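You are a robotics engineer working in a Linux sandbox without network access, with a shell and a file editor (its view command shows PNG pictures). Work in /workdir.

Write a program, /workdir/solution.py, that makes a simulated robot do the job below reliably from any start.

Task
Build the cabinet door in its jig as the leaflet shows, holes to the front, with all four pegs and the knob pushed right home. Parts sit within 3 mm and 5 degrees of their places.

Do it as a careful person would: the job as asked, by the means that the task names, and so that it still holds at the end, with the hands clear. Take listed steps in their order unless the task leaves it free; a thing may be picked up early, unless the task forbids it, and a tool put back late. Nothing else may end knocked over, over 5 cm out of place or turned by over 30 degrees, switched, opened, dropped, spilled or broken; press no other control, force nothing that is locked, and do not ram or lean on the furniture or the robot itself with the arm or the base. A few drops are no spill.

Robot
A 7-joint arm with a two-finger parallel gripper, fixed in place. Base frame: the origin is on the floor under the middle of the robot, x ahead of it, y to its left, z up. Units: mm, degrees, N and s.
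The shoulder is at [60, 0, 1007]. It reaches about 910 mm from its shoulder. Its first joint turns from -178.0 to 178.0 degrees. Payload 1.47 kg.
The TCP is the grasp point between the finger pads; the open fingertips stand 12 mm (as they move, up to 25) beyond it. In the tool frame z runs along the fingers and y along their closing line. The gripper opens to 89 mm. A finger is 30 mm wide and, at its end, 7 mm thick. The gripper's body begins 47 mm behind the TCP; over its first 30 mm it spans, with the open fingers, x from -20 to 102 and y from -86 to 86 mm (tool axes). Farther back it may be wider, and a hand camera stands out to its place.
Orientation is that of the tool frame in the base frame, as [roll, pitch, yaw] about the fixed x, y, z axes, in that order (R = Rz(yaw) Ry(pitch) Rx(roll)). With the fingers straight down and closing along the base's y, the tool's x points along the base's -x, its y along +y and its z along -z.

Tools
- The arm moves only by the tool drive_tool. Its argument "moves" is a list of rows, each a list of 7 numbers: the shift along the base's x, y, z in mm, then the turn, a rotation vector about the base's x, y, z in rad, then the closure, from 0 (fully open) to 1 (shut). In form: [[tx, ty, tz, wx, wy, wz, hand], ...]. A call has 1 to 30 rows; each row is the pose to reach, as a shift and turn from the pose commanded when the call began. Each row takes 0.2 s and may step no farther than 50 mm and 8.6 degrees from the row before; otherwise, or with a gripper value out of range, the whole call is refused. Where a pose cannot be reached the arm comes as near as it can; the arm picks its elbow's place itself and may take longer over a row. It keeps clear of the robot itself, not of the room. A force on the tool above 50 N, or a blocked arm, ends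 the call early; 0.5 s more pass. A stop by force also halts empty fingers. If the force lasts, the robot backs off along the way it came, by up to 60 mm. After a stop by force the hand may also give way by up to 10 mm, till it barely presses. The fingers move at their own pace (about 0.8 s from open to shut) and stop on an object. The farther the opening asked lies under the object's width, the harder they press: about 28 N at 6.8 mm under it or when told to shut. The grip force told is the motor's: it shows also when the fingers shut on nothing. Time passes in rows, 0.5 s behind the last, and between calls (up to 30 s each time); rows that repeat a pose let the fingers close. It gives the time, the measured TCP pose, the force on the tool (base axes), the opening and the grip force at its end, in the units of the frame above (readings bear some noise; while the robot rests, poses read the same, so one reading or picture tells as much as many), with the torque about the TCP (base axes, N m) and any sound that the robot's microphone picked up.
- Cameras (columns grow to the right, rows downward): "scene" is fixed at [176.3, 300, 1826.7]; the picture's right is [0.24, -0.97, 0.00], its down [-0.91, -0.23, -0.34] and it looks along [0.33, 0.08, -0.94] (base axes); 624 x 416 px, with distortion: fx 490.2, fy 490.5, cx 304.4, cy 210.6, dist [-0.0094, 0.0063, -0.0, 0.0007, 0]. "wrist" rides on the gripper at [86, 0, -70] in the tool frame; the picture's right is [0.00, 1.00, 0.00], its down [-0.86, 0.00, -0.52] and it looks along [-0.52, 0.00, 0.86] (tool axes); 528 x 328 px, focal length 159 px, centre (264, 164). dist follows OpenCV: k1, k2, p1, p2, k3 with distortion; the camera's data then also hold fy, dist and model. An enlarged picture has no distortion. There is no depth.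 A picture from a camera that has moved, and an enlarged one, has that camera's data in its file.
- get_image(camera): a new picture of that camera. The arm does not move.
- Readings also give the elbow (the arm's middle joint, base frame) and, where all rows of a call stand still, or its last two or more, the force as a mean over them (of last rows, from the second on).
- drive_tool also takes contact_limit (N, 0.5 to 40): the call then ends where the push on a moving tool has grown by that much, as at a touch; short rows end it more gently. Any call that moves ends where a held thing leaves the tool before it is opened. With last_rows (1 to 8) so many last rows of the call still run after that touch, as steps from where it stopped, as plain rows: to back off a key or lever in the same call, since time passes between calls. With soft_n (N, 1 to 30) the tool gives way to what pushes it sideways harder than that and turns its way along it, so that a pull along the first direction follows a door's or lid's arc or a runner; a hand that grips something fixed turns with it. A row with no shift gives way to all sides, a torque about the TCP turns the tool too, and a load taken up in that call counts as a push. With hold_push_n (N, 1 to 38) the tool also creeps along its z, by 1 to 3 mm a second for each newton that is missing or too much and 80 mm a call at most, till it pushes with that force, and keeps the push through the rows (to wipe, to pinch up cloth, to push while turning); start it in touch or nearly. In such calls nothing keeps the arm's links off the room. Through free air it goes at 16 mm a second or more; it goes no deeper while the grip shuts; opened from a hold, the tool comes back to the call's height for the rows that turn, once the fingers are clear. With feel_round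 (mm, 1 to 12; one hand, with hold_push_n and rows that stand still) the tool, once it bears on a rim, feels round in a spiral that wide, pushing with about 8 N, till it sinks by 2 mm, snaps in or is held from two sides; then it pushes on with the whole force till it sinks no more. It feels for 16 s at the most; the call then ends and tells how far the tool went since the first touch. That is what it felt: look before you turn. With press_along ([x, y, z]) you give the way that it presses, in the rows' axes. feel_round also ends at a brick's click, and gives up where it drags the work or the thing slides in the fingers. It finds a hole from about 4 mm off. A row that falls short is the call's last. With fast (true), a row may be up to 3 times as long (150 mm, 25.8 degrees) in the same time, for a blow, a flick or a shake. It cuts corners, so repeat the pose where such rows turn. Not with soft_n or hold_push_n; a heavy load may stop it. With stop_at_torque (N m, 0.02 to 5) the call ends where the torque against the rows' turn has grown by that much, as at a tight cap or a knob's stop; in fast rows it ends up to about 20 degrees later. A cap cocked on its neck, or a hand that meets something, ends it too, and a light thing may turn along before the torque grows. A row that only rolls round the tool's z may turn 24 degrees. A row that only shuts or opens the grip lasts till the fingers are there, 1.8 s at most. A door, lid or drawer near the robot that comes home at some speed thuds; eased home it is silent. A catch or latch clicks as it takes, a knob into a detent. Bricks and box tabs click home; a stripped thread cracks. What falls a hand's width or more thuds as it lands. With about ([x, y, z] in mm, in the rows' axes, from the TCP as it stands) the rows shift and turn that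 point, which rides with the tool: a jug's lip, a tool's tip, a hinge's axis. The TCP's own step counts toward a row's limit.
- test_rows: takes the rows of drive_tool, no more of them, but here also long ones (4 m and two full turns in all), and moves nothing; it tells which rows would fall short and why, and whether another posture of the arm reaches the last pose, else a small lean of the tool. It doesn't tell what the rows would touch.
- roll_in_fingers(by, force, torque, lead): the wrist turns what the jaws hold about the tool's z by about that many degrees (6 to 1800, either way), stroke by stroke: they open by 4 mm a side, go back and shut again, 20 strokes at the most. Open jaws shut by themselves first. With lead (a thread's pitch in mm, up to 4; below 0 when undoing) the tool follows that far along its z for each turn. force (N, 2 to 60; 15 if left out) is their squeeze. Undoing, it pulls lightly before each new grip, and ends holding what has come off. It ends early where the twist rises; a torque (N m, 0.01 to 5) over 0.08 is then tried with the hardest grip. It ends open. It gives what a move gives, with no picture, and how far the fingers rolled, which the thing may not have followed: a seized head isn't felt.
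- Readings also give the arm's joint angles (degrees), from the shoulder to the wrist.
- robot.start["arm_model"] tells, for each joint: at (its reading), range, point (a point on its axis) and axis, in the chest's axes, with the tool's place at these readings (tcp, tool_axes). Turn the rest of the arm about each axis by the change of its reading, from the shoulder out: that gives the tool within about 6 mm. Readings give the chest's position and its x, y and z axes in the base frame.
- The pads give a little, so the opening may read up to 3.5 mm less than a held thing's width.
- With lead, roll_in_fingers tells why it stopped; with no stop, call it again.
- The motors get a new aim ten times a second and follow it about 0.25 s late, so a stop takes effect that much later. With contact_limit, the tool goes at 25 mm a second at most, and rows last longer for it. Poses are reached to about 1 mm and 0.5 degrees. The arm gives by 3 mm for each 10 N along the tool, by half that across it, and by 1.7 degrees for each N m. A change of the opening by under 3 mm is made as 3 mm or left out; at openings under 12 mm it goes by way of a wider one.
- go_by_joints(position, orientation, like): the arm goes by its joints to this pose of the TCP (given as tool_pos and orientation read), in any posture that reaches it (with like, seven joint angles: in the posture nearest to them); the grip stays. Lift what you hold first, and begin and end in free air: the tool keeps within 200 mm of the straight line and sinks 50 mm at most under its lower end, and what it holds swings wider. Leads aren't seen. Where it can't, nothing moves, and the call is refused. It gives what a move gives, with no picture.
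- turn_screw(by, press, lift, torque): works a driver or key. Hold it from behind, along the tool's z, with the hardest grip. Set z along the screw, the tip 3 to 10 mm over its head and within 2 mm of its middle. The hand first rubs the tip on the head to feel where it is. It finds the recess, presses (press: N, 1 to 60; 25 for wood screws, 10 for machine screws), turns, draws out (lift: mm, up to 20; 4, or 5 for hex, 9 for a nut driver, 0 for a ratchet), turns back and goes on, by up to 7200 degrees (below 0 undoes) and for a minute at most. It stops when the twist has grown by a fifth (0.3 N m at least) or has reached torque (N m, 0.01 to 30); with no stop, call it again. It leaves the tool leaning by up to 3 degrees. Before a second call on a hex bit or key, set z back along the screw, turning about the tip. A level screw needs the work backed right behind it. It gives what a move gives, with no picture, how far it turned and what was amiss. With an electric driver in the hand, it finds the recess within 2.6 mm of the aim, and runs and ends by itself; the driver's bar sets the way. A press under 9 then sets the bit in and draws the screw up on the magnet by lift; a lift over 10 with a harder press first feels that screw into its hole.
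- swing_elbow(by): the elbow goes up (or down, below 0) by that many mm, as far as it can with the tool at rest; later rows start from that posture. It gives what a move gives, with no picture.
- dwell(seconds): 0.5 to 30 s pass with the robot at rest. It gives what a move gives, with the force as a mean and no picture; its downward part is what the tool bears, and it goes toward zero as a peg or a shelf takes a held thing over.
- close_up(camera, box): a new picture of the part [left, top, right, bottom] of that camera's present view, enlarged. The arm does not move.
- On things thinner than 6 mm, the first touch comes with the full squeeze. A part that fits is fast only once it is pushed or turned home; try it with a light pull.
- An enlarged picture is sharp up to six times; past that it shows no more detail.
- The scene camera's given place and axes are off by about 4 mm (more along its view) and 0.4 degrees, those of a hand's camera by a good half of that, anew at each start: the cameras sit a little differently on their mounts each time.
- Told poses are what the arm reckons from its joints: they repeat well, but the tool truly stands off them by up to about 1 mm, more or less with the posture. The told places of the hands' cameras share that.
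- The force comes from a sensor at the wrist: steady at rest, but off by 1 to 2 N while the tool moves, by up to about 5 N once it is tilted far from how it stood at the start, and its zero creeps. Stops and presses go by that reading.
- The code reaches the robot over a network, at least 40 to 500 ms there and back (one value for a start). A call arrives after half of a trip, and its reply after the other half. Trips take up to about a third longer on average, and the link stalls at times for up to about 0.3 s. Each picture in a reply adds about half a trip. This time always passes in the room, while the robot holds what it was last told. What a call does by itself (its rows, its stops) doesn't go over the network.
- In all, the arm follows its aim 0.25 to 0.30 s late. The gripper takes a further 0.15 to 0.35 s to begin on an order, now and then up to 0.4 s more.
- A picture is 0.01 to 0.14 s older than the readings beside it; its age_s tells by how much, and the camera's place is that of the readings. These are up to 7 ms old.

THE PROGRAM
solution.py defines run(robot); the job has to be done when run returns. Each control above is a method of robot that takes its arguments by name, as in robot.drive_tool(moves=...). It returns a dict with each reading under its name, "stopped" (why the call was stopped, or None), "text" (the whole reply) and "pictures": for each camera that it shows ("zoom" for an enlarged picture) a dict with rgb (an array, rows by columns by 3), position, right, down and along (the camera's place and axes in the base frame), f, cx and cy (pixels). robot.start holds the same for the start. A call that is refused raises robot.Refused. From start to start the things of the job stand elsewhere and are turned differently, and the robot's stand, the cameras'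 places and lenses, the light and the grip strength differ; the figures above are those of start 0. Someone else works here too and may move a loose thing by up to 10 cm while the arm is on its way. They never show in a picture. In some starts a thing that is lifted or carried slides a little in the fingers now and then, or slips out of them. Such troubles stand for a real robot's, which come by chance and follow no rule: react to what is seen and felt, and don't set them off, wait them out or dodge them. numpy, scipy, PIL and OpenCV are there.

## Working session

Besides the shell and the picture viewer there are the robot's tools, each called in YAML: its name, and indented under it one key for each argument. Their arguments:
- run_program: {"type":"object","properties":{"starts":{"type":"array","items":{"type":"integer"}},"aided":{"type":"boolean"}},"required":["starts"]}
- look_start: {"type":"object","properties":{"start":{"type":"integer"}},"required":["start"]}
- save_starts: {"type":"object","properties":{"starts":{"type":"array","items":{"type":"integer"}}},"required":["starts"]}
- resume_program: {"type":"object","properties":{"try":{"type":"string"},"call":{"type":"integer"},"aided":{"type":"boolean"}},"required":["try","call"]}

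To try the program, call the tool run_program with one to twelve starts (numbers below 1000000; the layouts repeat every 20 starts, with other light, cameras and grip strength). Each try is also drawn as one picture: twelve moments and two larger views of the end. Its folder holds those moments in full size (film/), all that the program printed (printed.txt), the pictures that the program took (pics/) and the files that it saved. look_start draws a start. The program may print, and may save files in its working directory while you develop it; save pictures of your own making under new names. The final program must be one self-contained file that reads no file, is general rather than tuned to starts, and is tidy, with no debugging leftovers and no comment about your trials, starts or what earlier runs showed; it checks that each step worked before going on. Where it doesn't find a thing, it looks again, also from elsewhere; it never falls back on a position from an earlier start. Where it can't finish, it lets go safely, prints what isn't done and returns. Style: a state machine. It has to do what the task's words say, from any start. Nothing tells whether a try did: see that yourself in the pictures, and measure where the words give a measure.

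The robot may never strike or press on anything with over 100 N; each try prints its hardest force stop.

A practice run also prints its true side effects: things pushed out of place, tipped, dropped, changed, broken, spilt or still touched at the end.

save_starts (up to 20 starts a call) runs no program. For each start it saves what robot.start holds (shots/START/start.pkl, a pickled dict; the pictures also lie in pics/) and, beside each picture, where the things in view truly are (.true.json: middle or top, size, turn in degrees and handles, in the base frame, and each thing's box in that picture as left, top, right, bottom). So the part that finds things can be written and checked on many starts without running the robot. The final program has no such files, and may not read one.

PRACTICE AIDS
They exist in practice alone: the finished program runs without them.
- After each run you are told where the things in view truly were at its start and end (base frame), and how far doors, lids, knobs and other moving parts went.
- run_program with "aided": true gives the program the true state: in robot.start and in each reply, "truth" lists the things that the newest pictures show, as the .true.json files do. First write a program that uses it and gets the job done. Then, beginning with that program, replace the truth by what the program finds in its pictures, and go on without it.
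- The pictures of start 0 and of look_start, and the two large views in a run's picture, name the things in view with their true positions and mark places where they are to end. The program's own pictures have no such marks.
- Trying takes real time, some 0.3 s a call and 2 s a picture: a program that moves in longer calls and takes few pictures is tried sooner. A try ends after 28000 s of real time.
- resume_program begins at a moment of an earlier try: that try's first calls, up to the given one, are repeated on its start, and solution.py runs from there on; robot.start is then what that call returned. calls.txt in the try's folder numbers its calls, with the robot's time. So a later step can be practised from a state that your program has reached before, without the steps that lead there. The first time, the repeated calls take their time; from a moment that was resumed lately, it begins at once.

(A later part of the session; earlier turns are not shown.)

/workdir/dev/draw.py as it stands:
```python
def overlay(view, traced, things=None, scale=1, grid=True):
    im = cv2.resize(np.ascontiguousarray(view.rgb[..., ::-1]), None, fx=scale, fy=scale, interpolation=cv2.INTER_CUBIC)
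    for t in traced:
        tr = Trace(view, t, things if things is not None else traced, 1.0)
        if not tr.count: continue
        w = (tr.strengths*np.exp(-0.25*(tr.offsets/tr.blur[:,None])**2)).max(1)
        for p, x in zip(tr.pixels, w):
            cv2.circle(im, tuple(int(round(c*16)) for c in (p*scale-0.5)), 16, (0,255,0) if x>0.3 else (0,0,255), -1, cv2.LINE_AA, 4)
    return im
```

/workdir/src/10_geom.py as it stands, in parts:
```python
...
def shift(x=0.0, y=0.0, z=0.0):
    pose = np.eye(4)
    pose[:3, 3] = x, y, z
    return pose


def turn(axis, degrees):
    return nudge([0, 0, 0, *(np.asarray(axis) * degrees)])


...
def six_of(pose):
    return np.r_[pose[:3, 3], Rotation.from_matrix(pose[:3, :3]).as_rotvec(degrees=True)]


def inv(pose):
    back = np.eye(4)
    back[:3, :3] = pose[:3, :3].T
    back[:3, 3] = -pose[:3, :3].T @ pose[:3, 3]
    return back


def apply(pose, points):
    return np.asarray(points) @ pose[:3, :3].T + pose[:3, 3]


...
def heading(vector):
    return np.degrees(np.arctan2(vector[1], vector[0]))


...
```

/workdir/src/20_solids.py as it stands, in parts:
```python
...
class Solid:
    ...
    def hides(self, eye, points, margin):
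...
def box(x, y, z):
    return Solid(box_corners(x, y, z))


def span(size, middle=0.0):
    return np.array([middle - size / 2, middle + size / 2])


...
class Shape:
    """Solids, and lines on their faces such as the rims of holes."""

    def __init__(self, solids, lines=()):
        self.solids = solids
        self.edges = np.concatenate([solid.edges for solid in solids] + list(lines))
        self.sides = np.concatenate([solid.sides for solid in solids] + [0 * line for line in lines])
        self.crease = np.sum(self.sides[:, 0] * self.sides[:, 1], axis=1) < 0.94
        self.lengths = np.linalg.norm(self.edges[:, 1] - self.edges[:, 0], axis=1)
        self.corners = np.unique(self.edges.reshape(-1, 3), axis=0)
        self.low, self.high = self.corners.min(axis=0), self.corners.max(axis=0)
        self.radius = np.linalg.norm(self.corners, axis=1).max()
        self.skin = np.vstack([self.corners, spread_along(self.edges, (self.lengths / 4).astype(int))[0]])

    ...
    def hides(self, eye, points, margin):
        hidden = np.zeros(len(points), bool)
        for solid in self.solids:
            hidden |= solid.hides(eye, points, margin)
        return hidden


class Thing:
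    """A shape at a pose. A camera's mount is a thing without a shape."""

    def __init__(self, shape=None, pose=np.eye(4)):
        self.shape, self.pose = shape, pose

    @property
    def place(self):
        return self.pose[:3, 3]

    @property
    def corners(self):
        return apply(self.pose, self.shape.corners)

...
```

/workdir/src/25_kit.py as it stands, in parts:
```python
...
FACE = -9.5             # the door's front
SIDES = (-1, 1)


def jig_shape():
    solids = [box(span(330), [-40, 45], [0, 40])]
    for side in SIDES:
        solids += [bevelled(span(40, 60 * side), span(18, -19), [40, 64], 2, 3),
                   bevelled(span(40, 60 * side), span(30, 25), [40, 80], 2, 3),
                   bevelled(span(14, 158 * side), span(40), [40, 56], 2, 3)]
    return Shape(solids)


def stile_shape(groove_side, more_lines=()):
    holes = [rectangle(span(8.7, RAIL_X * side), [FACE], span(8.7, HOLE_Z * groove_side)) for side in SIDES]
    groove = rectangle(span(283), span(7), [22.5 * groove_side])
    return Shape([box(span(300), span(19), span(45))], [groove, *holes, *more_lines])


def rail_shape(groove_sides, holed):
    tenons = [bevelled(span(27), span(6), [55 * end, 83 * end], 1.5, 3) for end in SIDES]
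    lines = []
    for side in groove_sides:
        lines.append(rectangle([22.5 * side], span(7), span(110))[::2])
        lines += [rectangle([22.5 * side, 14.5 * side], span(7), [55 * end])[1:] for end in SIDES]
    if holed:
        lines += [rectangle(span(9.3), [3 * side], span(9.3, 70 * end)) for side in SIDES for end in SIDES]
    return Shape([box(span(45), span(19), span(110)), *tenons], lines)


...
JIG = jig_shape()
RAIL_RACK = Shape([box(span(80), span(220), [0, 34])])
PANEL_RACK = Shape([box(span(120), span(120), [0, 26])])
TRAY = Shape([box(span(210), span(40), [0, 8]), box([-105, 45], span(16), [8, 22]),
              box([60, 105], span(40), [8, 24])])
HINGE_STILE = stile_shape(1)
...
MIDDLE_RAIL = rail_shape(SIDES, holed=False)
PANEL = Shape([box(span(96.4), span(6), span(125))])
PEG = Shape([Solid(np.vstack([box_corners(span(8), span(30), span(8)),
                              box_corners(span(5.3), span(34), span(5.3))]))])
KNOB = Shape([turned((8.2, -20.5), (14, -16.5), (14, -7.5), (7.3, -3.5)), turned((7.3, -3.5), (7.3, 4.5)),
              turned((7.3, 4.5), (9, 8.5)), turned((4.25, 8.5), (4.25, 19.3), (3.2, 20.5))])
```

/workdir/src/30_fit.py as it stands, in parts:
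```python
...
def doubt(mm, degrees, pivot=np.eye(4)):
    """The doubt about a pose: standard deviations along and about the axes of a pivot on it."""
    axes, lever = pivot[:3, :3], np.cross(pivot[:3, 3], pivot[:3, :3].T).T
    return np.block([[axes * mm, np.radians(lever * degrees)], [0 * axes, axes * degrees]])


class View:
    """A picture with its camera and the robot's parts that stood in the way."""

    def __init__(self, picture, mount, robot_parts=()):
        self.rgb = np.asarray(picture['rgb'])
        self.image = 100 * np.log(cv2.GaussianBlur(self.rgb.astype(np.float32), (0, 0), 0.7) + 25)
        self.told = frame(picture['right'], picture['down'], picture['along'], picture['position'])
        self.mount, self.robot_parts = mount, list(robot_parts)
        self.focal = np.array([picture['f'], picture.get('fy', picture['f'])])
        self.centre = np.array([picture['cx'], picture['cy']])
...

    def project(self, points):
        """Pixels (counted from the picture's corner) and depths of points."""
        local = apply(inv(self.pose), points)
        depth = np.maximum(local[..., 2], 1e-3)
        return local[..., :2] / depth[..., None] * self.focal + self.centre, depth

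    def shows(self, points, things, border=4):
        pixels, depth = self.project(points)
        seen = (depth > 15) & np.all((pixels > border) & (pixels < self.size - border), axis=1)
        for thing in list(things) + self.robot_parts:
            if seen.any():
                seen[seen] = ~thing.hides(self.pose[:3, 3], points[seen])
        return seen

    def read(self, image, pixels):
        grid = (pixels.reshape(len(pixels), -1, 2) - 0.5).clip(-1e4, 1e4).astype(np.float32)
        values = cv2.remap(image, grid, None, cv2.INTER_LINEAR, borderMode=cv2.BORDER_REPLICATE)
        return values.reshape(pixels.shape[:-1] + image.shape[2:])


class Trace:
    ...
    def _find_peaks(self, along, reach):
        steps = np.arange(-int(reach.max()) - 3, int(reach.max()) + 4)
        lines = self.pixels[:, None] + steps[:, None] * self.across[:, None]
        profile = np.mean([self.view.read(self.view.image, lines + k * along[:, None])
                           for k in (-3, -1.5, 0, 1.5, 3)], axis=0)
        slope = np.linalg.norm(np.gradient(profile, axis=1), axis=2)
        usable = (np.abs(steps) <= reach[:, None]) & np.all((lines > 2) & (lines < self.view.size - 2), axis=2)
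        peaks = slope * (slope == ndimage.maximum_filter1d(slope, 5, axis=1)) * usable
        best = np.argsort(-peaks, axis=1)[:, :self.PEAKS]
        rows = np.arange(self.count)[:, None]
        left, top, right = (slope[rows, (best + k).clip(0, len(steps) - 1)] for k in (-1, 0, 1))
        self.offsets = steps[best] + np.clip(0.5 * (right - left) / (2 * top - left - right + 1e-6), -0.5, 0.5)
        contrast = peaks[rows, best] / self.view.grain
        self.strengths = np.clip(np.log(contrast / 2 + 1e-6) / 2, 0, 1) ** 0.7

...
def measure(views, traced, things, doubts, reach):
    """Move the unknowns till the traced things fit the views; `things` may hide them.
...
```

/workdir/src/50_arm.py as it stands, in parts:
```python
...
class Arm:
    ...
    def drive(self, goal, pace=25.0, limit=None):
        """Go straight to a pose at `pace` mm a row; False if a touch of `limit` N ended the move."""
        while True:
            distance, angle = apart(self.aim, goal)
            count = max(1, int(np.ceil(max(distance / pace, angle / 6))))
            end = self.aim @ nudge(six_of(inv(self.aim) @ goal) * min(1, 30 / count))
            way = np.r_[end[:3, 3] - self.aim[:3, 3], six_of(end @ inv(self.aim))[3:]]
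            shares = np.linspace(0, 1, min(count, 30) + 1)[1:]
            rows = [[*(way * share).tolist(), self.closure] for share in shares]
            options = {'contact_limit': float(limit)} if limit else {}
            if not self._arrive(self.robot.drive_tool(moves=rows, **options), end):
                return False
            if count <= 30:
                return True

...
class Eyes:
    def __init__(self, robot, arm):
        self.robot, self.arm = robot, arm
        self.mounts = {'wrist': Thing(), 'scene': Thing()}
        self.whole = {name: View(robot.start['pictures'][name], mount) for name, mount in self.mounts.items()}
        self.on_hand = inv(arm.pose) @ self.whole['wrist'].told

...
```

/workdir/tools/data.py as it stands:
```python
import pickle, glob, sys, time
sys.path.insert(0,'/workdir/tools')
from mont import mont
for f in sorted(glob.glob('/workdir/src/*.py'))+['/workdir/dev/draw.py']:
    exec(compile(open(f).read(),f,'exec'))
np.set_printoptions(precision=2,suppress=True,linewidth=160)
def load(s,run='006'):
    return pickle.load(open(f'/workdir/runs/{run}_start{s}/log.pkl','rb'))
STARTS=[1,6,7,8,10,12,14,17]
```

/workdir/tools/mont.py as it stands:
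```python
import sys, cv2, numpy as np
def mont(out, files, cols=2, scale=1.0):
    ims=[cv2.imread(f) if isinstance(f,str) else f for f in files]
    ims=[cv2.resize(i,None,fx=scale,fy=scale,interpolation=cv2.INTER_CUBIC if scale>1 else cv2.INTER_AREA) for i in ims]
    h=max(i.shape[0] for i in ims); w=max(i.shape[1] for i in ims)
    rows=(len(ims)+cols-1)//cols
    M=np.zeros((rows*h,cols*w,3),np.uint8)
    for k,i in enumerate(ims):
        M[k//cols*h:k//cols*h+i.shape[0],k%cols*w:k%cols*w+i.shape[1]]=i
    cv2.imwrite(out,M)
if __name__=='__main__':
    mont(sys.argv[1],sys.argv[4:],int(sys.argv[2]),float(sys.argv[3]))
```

View /workdir/v/first.png

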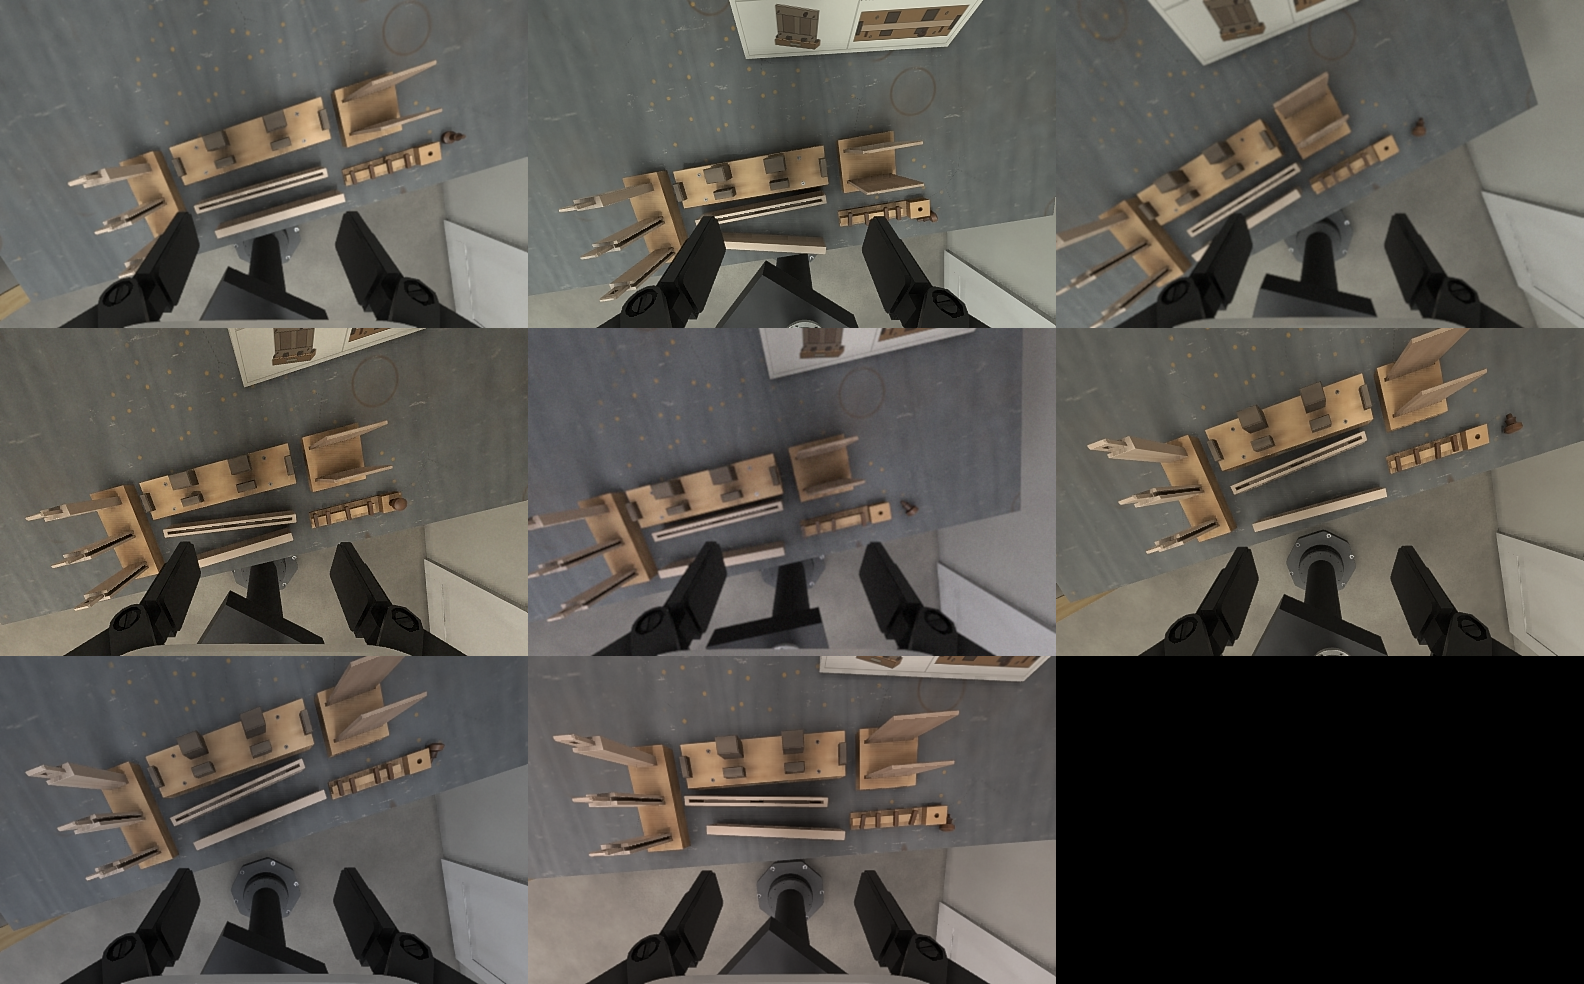

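View /workdir/v/all6.png

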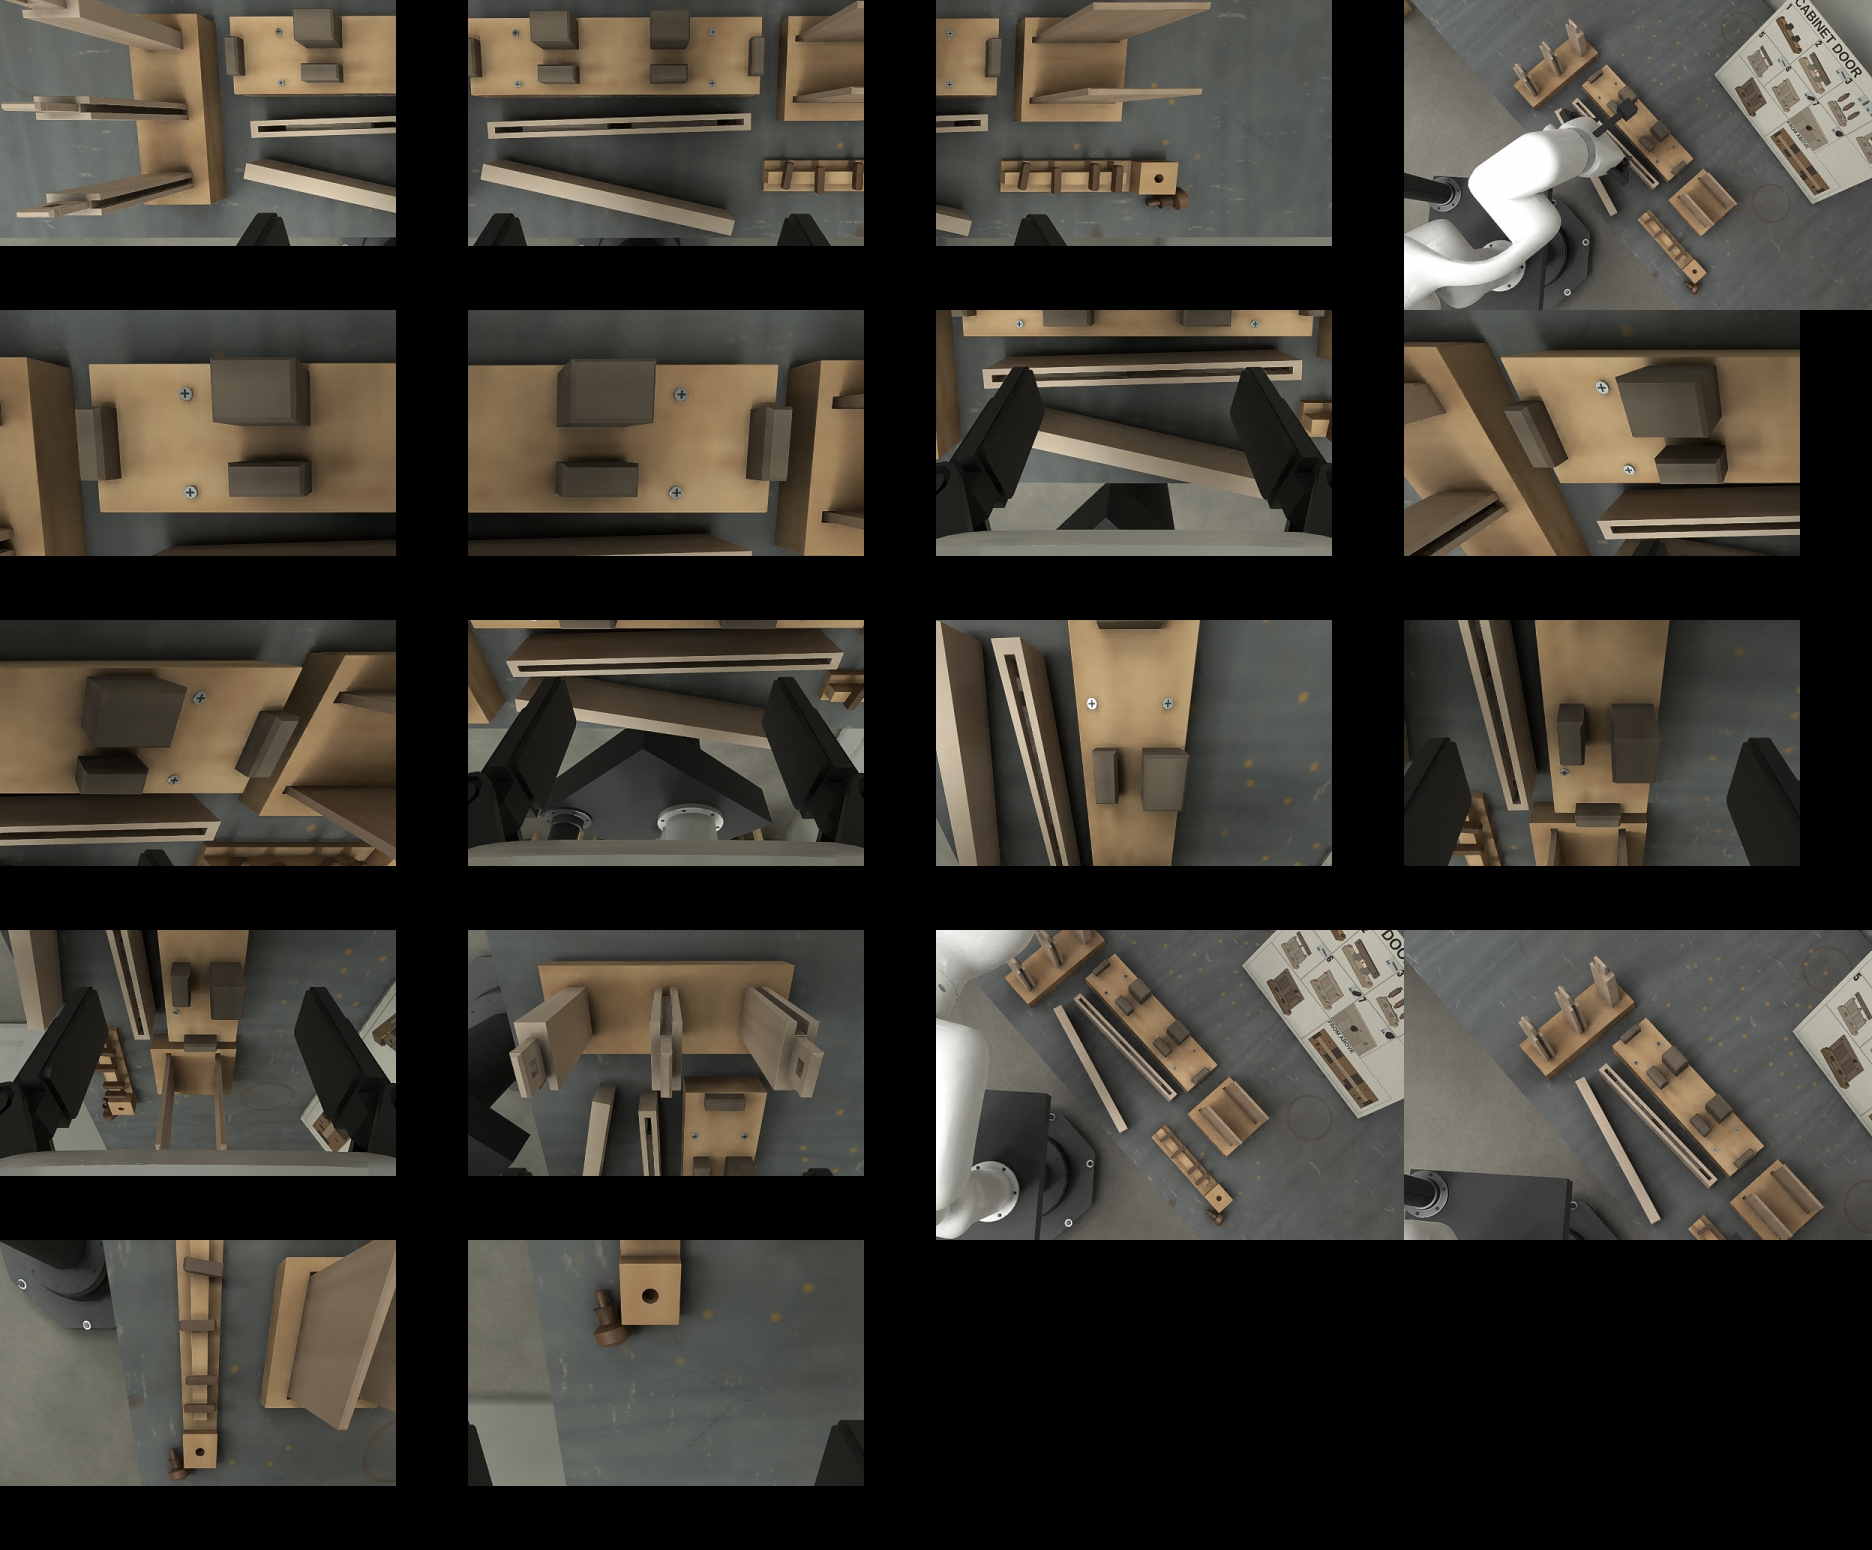

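```bash
cd /workdir && cat > /tmp/a.py <<'EOF'
exec(open('/workdir/tools/data.py').read())
ims=[]
for s in [6,10,14,17]:
    d=load(s)
    for k in (0,3,17):
        v=View(d['log'][k]['pic'],Thing())
        I=v.image
        warm=I[...,0]-I[...,2]; red=I[...,0]-2*I[...,1]+I[...,2]
        if k==0: w0,r0=np.median(warm),np.median(red); print(s,w0,r0,v.grain)
        ims.append(cv2.applyColorMap(np.clip((warm-w0+10)*4,0,255).astype(np.uint8),cv2.COLORMAP_JET))
        if k==3: ims.append(cv2.applyColorMap(np.clip((cv2.GaussianBlur(red,(0,0),1.5)-r0+20)*6.4,0,255).astype(np.uint8),cv2.COLORMAP_JET))
mont('/workdir/v/col.png',ims,4,0.75)
EOF
python3 /tmp/a.py
```

```text
6 2.8610382 -6.5549774 0.9155117273330688
10 0.3718109 2.792923 1.0170903205871582
14 -0.73739624 0.6348572 0.8854554295539856
17 7.5700226 1.6184387 0.8173187971115112
```

View /workdir/v/col.png

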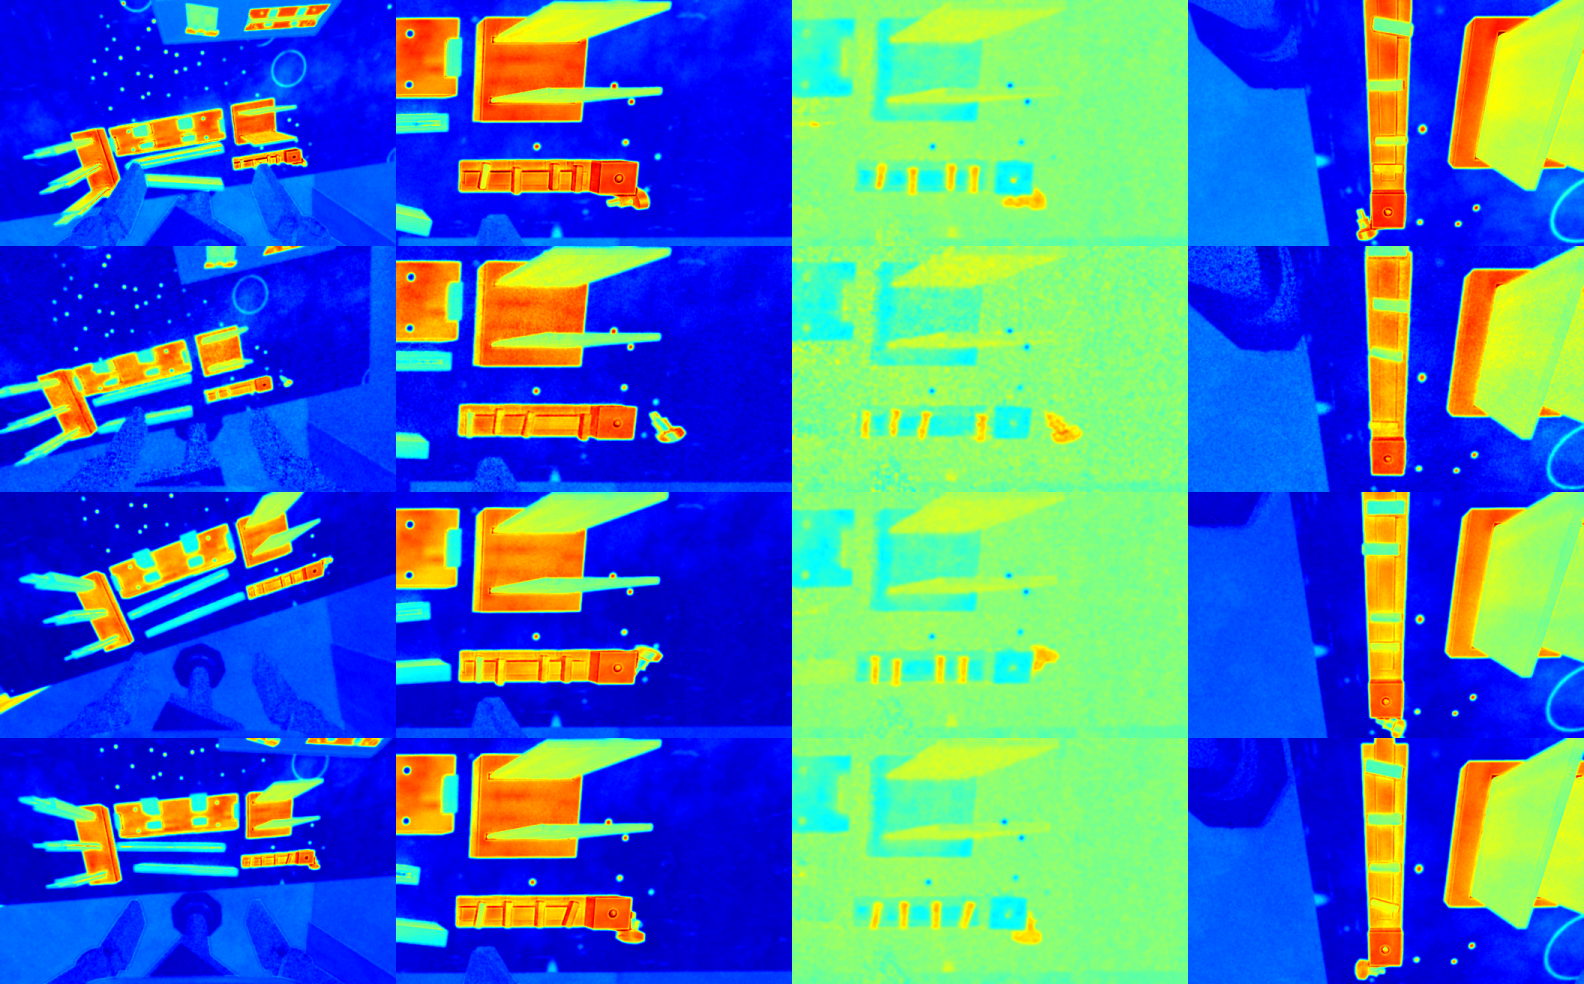

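```bash
cd /workdir && python3 - <<'EOF'
import re
def sub(f,a,b,n=1):
    s=open(f).read(); assert a in s,(f,a); open(f,'w').write(s.replace(a,b) if n==0 else s.replace(a,b,n))
sub('src/50_arm.py',"six_of(end @ inv(self.aim))[3:]]","np.radians(six_of(end @ inv(self.aim))[3:])]")
sub('src/20_solids.py','''    def __init__(self, solids, lines=()):
        self.solids = solids
''','''    def __init__(self, solids, lines=(), wood=None):
        self.solids, self.wood = solids, wood
''')
sub('src/20_solids.py','''    """A shape at a pose. A camera's mount is a thing without a shape."""

    def __init__(self, shape=None, pose=np.eye(4)):''','''    """A shape at a pose."""

    def __init__(self, shape, pose):''')
sub('src/25_kit.py','''SIDES = (-1, 1)
''','''SIDES = (-1, 1)

# Kinds of wood: the ranges of their warmth and redness over those of the grey bench.
PLYWOOD = np.array([[30, 70], [-12, 0]])
PALE_WOOD = np.array([[13, 34], [-3, 6]])
DARK_WOOD = np.array([[14, 60], [4.5, 20]])
''')
sub('src/25_kit.py','''    return Shape(solids)
''','''    return Shape(solids, wood=PLYWOOD)
''')
sub('src/25_kit.py','[groove, *holes, *more_lines])','[groove, *holes, *more_lines], PALE_WOOD)')
sub('src/25_kit.py','*tenons], lines)','*tenons], lines, PALE_WOOD)')
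sub('src/25_kit.py','[0, 34])])','[0, 34])], wood=PLYWOOD)')
sub('src/25_kit.py','[0, 26])])','[0, 26])], wood=PLYWOOD)')
sub('src/25_kit.py','[8, 24])])','[8, 24])], wood=PLYWOOD)')
sub('src/25_kit.py','span(125))])','span(125))], wood=PALE_WOOD)')
sub('src/25_kit.py','span(5.3))]))])','span(5.3))]))], wood=DARK_WOOD)')
sub('src/25_kit.py','(3.2, 20.5))])','(3.2, 20.5))],\n             wood=DARK_WOOD)')
sub('src/30_fit.py','''class View:
''','''class Mount:
    """What is learnt about a camera: how it sits off its told pose, and the tint that it gives to grey."""

    def __init__(self):
        self.pose, self.grey = np.eye(4), np.zeros(2)


class View:
''')
sub('src/30_fit.py','''    def project(self, points):''','''    @functools.cached_property
    def tints(self):
        """The warmth and the redness of each pixel."""
        return cv2.GaussianBlur(self.image @ np.float32([[1, 1], [0, -2], [-1, 1]]), (0, 0), 1.0)

    def likeness(self, wood):
        """How much each pixel looks like a kind of wood, from 0 to 1."""
        tints = self.tints - self.mount.grey
        beyond = np.abs(tints - tints.clip(*wood.T)) / [6, 2.5]
        return (1 - beyond.max(axis=2)).clip(0, 1).astype(np.float32)

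    def project(self, points):''')
EOF
cat > src/32_spot.py <<'EOF'
# ---------------------------------------------------------------------------
# Searching: where on the bench a shape lies
# ---------------------------------------------------------------------------

BEARINGS = 12


def edge_maps(view, leeway):
    """For each of some bearings: how clear an edge of that bearing runs within `leeway` pixels."""
    slopes = np.stack(np.gradient(view.image, axis=(1, 0)), axis=-1)
    xx, xy, yy = (cv2.GaussianBlur(np.sum(slopes[..., a] * slopes[..., b], axis=2), (0, 0), 0.8)
                  for a, b in ((0, 0), (0, 1), (1, 1)))
    contrast = np.sqrt(np.hypot(xx - yy, 2 * xy)) / view.grain
    clear = np.clip(np.log(contrast / 2 + 1e-6) / 1.5, 0, 1) * (contrast >= cv2.blur(contrast, (5, 5)))
    twice = np.arctan2(-2 * xy, yy - xx)
    disc = cv2.getStructuringElement(cv2.MORPH_ELLIPSE, (2 * leeway + 1,) * 2)
    maps = [clear * np.cos(twice - 2 * np.pi * k / BEARINGS).clip(0) ** 4 for k in range(BEARINGS)]
    return np.array([cv2.GaussianBlur(cv2.dilate(one, disc), (0, 0), 0.7 * leeway) for one in maps])


def spot(view, shape, rests, area):
    """Yield (score, pose) for the likely poses of a shape, the best first.

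    `rests` are the poses in which it can lie, before it is yawed and put somewhere in the thing `area`."""
    eye = view.pose[:3, 3]
    pixel = np.linalg.norm(area.corners.mean(axis=0) - eye) / view.focal[0]
    step = max(2 * pixel, np.clip(shape.radius / 25, 1.5, 4))
    edges, likeness = edge_maps(view, max(1, round(step / pixel / 2))), view.likeness(shape.wood)
    xs, ys = (np.arange(area.shape.low[k], area.shape.high[k], step) for k in (0, 1))
    grid = apply(area.pose, np.stack(np.meshgrid(xs, ys, 0), axis=-1).reshape(-1, 3)) * [1, 1, 0]
    found = []
    for rest in rests:
        zenith = apply(inv(rest), 1e5 * Z)
        marks, ways = shape.marks(shape.radius / 6, zenith)
        shown = ~shape.hides(zenith, marks, -0.1)
        marks, ways = marks[shown], ways[shown]
        places = grid[view.read(likeness, view.project(grid + Z * apply(rest, marks)[:, 2].mean())[0]) > 0.4]
        inner = (0.7 * marks + 0.3 * marks.mean(axis=0))[::max(1, len(marks) // 14)]
        for yaw in np.arange(0, 360, np.degrees(1.5 * step / np.ptp(apply(rest, marks), axis=0).max() * 2)):
            pose = turn(Z, yaw) @ rest
            colour = view.read(likeness, view.project(places[:, None] + apply(pose, inner))[0]).mean(axis=1)
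            kept, colour = places[colour > 0.5], colour[colour > 0.5]
            if not len(kept):
                continue
            pixels = view.project(kept[:, None] + apply(pose, marks))[0]
            runs = view.project(kept[:, None] + apply(pose, marks + ways))[0] - pixels
            bearings = np.round(np.arctan2(runs[..., 1], runs[..., 0]) * BEARINGS / np.pi).astype(int)
            cells = pixels.clip(0, view.size - 1).astype(int)
            scores = colour * edges[bearings % BEARINGS, cells[..., 1], cells[..., 0]].mean(axis=1)
            found += [(scores[k], shift(*kept[k]) @ pose) for k in np.argsort(-scores)[:60] if scores[k] > 0.2]
    found.sort(key=lambda entry: -entry[0])
    poses = np.array([pose for _, pose in found])
    fresh = np.ones(len(found), bool)
    for k, (score, pose) in enumerate(found):
        if fresh[k]:
            yield score, pose
            fresh &= ((np.linalg.norm(poses[:, :3, 3] - pose[:3, 3], axis=1) > 5 * step)
                      | (np.sum(poses[:, :3, :3] * pose[:3, :3], axis=(1, 2)) < 2.8))


EOF
python3 - <<'EOF'
def sub(f,a,b,n=1):
    s=open(f).read(); assert a in s,(f,a); open(f,'w').write(s.replace(a,b,n))
sub('/workdir/src/30_fit.py','''        grid = (pixels.reshape(len(pixels), -1, 2) - 0.5).clip(-1e4, 1e4).astype(np.float32)
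        values = cv2.remap(image, grid, None, cv2.INTER_LINEAR, borderMode=cv2.BORDER_REPLICATE)
        return values.reshape(pixels.shape[:-1] + image.shape[2:])
''','''        """An image's values at these pixels; zero outside it."""
        count = pixels.size // 2
        grid = np.resize((pixels - 0.5).clip(-1e4, 1e4).astype(np.float32), (count // 1000 + 1, 1000, 2))
        values = cv2.remap(image, grid, None, cv2.INTER_LINEAR).reshape(-1, *image.shape[2:])
        return values[:count].reshape(pixels.shape[:-1] + image.shape[2:])
''')
sub('/workdir/src/30_fit.py','(lines > 2) & (lines < self.view.size - 2)','(lines > 4) & (lines < self.view.size - 4)')
sub('/workdir/src/30_fit.py','border=4)','border=6)')
sub('/workdir/src/50_arm.py',"{'wrist': Thing(), 'scene': Thing()}","{'wrist': Mount(), 'scene': Mount()}")
EOF
cat > tools/ed.py <<'EOF'
def sub(f,a,b,n=1):
    f='/workdir/'+f
    s=open(f).read(); assert a in s,(f,a); open(f,'w').write(s.replace(a,b) if n==0 else s.replace(a,b,n))
EOF
cat > /tmp/a.py <<'EOF'
exec(open('/workdir/tools/data.py').read())
ims=[]
for s in STARTS:
    d=load(s); m=Mount(); J=d['J']
    v=View(d['log'][0]['pic'],m)
    m.grey=np.array([np.percentile(v.tints[...,0],30),np.median(v.tints[...,1])])
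    area=Thing(Shape([box(span(1100),span(700),[0,1])]),turn(Z,heading(v.pose[:3,3])-90)@shift(0,560,740))
    t=time.time()
    r=list(itertools.islice(spot(v,JIG,[shift(z=740)],area),4))
    print(s,m.grey,round(time.time()-t,1))
    for sc,p in r:
        th=Thing(JIG,p); f=measure([v],[th],[th],{th:doubt([4,4,4],[.5,.5,2])},10)
        print('   %.2f'%sc,six_of(inv(J)@p)[[0,1,5]],'-> %.2f %d'%(f.support,f.count),six_of(inv(J)@th.pose))
EOF
python3 /tmp/a.py
```

```text
1 [-1.22 -3.39] 1.6
   0.49 [ 0.04 -0.15  1.75] -> 0.63 258 [ 1.72  1.45  1.83  0.1  -0.11  0.25]
   0.46 [  1.49   4.41 179.68] -> 0.39 262 [   1.41    2.13    1.09    0.41    0.17 -179.82]
   0.29 [-80.22   0.11  -0.75] -> 0.26 254 [-80.1    0.9    3.8    0.08  -0.15   0.18]
   0.29 [-119.63    2.52   -0.75] -> 0.37 249 [-118.68    0.64   -2.05    0.1    -0.44    0.65]
6 [ 0.52 -6.53] 1.9
   0.49 [-1.57  0.88  1.3 ] -> 0.62 304 [ 1.54 -0.6   3.45 -0.03 -0.2  -0.07]
   0.44 [  -1.57    0.88 -179.44] -> 0.40 300 [  1.27   4.6    1.56   0.94   0.89 179.93]
   0.29 [-80.83  -5.03   3.81] -> 0.28 314 [-82.8   -0.81  -2.88  -0.12  -0.05  -0.01]
   0.26 [  12.02   23.   -174.42] -> 0.25 254 [  13.39   21.6     2.19   -0.28   -0.02 -172.8 ]
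7 [ 0.85 -4.34] 1.6
   0.52 [1.76 1.98 0.25] -> 0.58 308 [-0.17  1.83 -1.04  0.4   0.25 -0.02]
   0.39 [   1.76    1.98 -179.89] -> 0.30 314 [   0.78   -0.03    1.01    0.28    0.46 -179.62]
   0.32 [-120.96   -0.65    2.75] -> 0.33 302 [-122.26    2.17   -4.69    0.42   -0.62    0.09]
   0.28 [-75.69   1.45  -4.75] -> 0.20 303 [-76.06   3.38  -1.02   0.22  -0.06  -4.51]
8 [ 8.87 -5.29] 1.4
   0.52 [ 1.48 -3.05  0.75] -> 0.67 272 [ 0.79 -0.71 -3.3  -0.02 -0.12 -0.2 ]
   0.48 [  -1.95    2.82 -179.68] -> 0.39 272 [  0.7    4.    -3.2   -0.03  -1.19 179.93]
   0.30 [-107.      0.5    -1.76] -> 0.28 285 [-104.81    0.24    3.1     0.01    0.43   -1.18]
   0.28 [-126.84    0.73 -177.17] -> 0.26 271 [-127.29    0.35   -3.38   -0.07    0.06 -178.64]
10 [-2.65  2.82] 1.7
   0.56 [1.74 0.82 0.81] -> 0.58 285 [-0.67  1.45 -1.32  0.15  0.32 -0.08]
   0.42 [  -2.93    1.99 -179.73] -> 0.39 285 [ -0.7    2.25  -1.4    0.45  -0.7  179.96]
   0.31 [-117.35    0.83    0.81] -> 0.31 264 [-120.13    0.71   -1.07    0.14   -0.15    0.91]
   0.28 [ -92.83   -0.34 -177.22] -> 0.23 266 [ -96.18   -0.47   -0.13    0.14    0.04 -178.03]
12 [ 7.13 -5.1 ] 1.4
   0.45 [-2.01 -3.03  0.11] -> 0.63 304 [ 0.44 -3.6   0.09  0.12 -0.04  0.31]
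   0.41 [  -0.56    1.55 -179.95] -> 0.42 308 [   0.14    1.4    -0.21    0.34    0.63 -179.7 ]
   0.29 [  1.33 -24.24 172.55] -> 0.28 308 [ -0.74 -20.63  -2.76   0.26  -0.05 173.92]
   0.26 [-115.76  -12.26    7.62] -> 0.25 300 [-115.82  -12.53    2.5    -0.01   -0.04    7.  ]
14 [-5.15  0.65] 1.3
   0.43 [  4.03   5.54 179.94] -> 0.45 308 [   1.19    6.44    0.12    0.07    0.58 -179.79]
   0.42 [-2.04  2.49 -0.14] -> 0.66 304 [ 1.27  1.37  0.65  0.14 -0.03  0.11]
   0.32 [  1.05 -18.74 172.44] -> 0.26 298 [ -0.15 -15.4   -2.65  -0.    -0.07 173.61]
   0.26 [123.89   1.3  177.44] -> 0.29 294 [121.96   3.74   7.32  -0.81  -0.   179.25]
17 [4.05 1.63] 1.3
   0.45 [ 0.1  -3.59 -0.56] -> 0.58 294 [-1.36 -0.47 -2.01  0.45 -0.01 -0.03]
   0.43 [  0.47   1.18 179.76] -> 0.36 298 [  -1.5     4.51   -2.24   -0.13    0.44 -179.98]
   0.27 [-115.65   -9.12    6.92] -> 0.25 300 [-115.35   -9.87    3.24    0.27   -0.1     7.55]
   0.25 [  3.41 -23.07 179.76] -> 0.31 298 [ -1.6  -23.39  -2.63   0.29   0.08 179.84]
```

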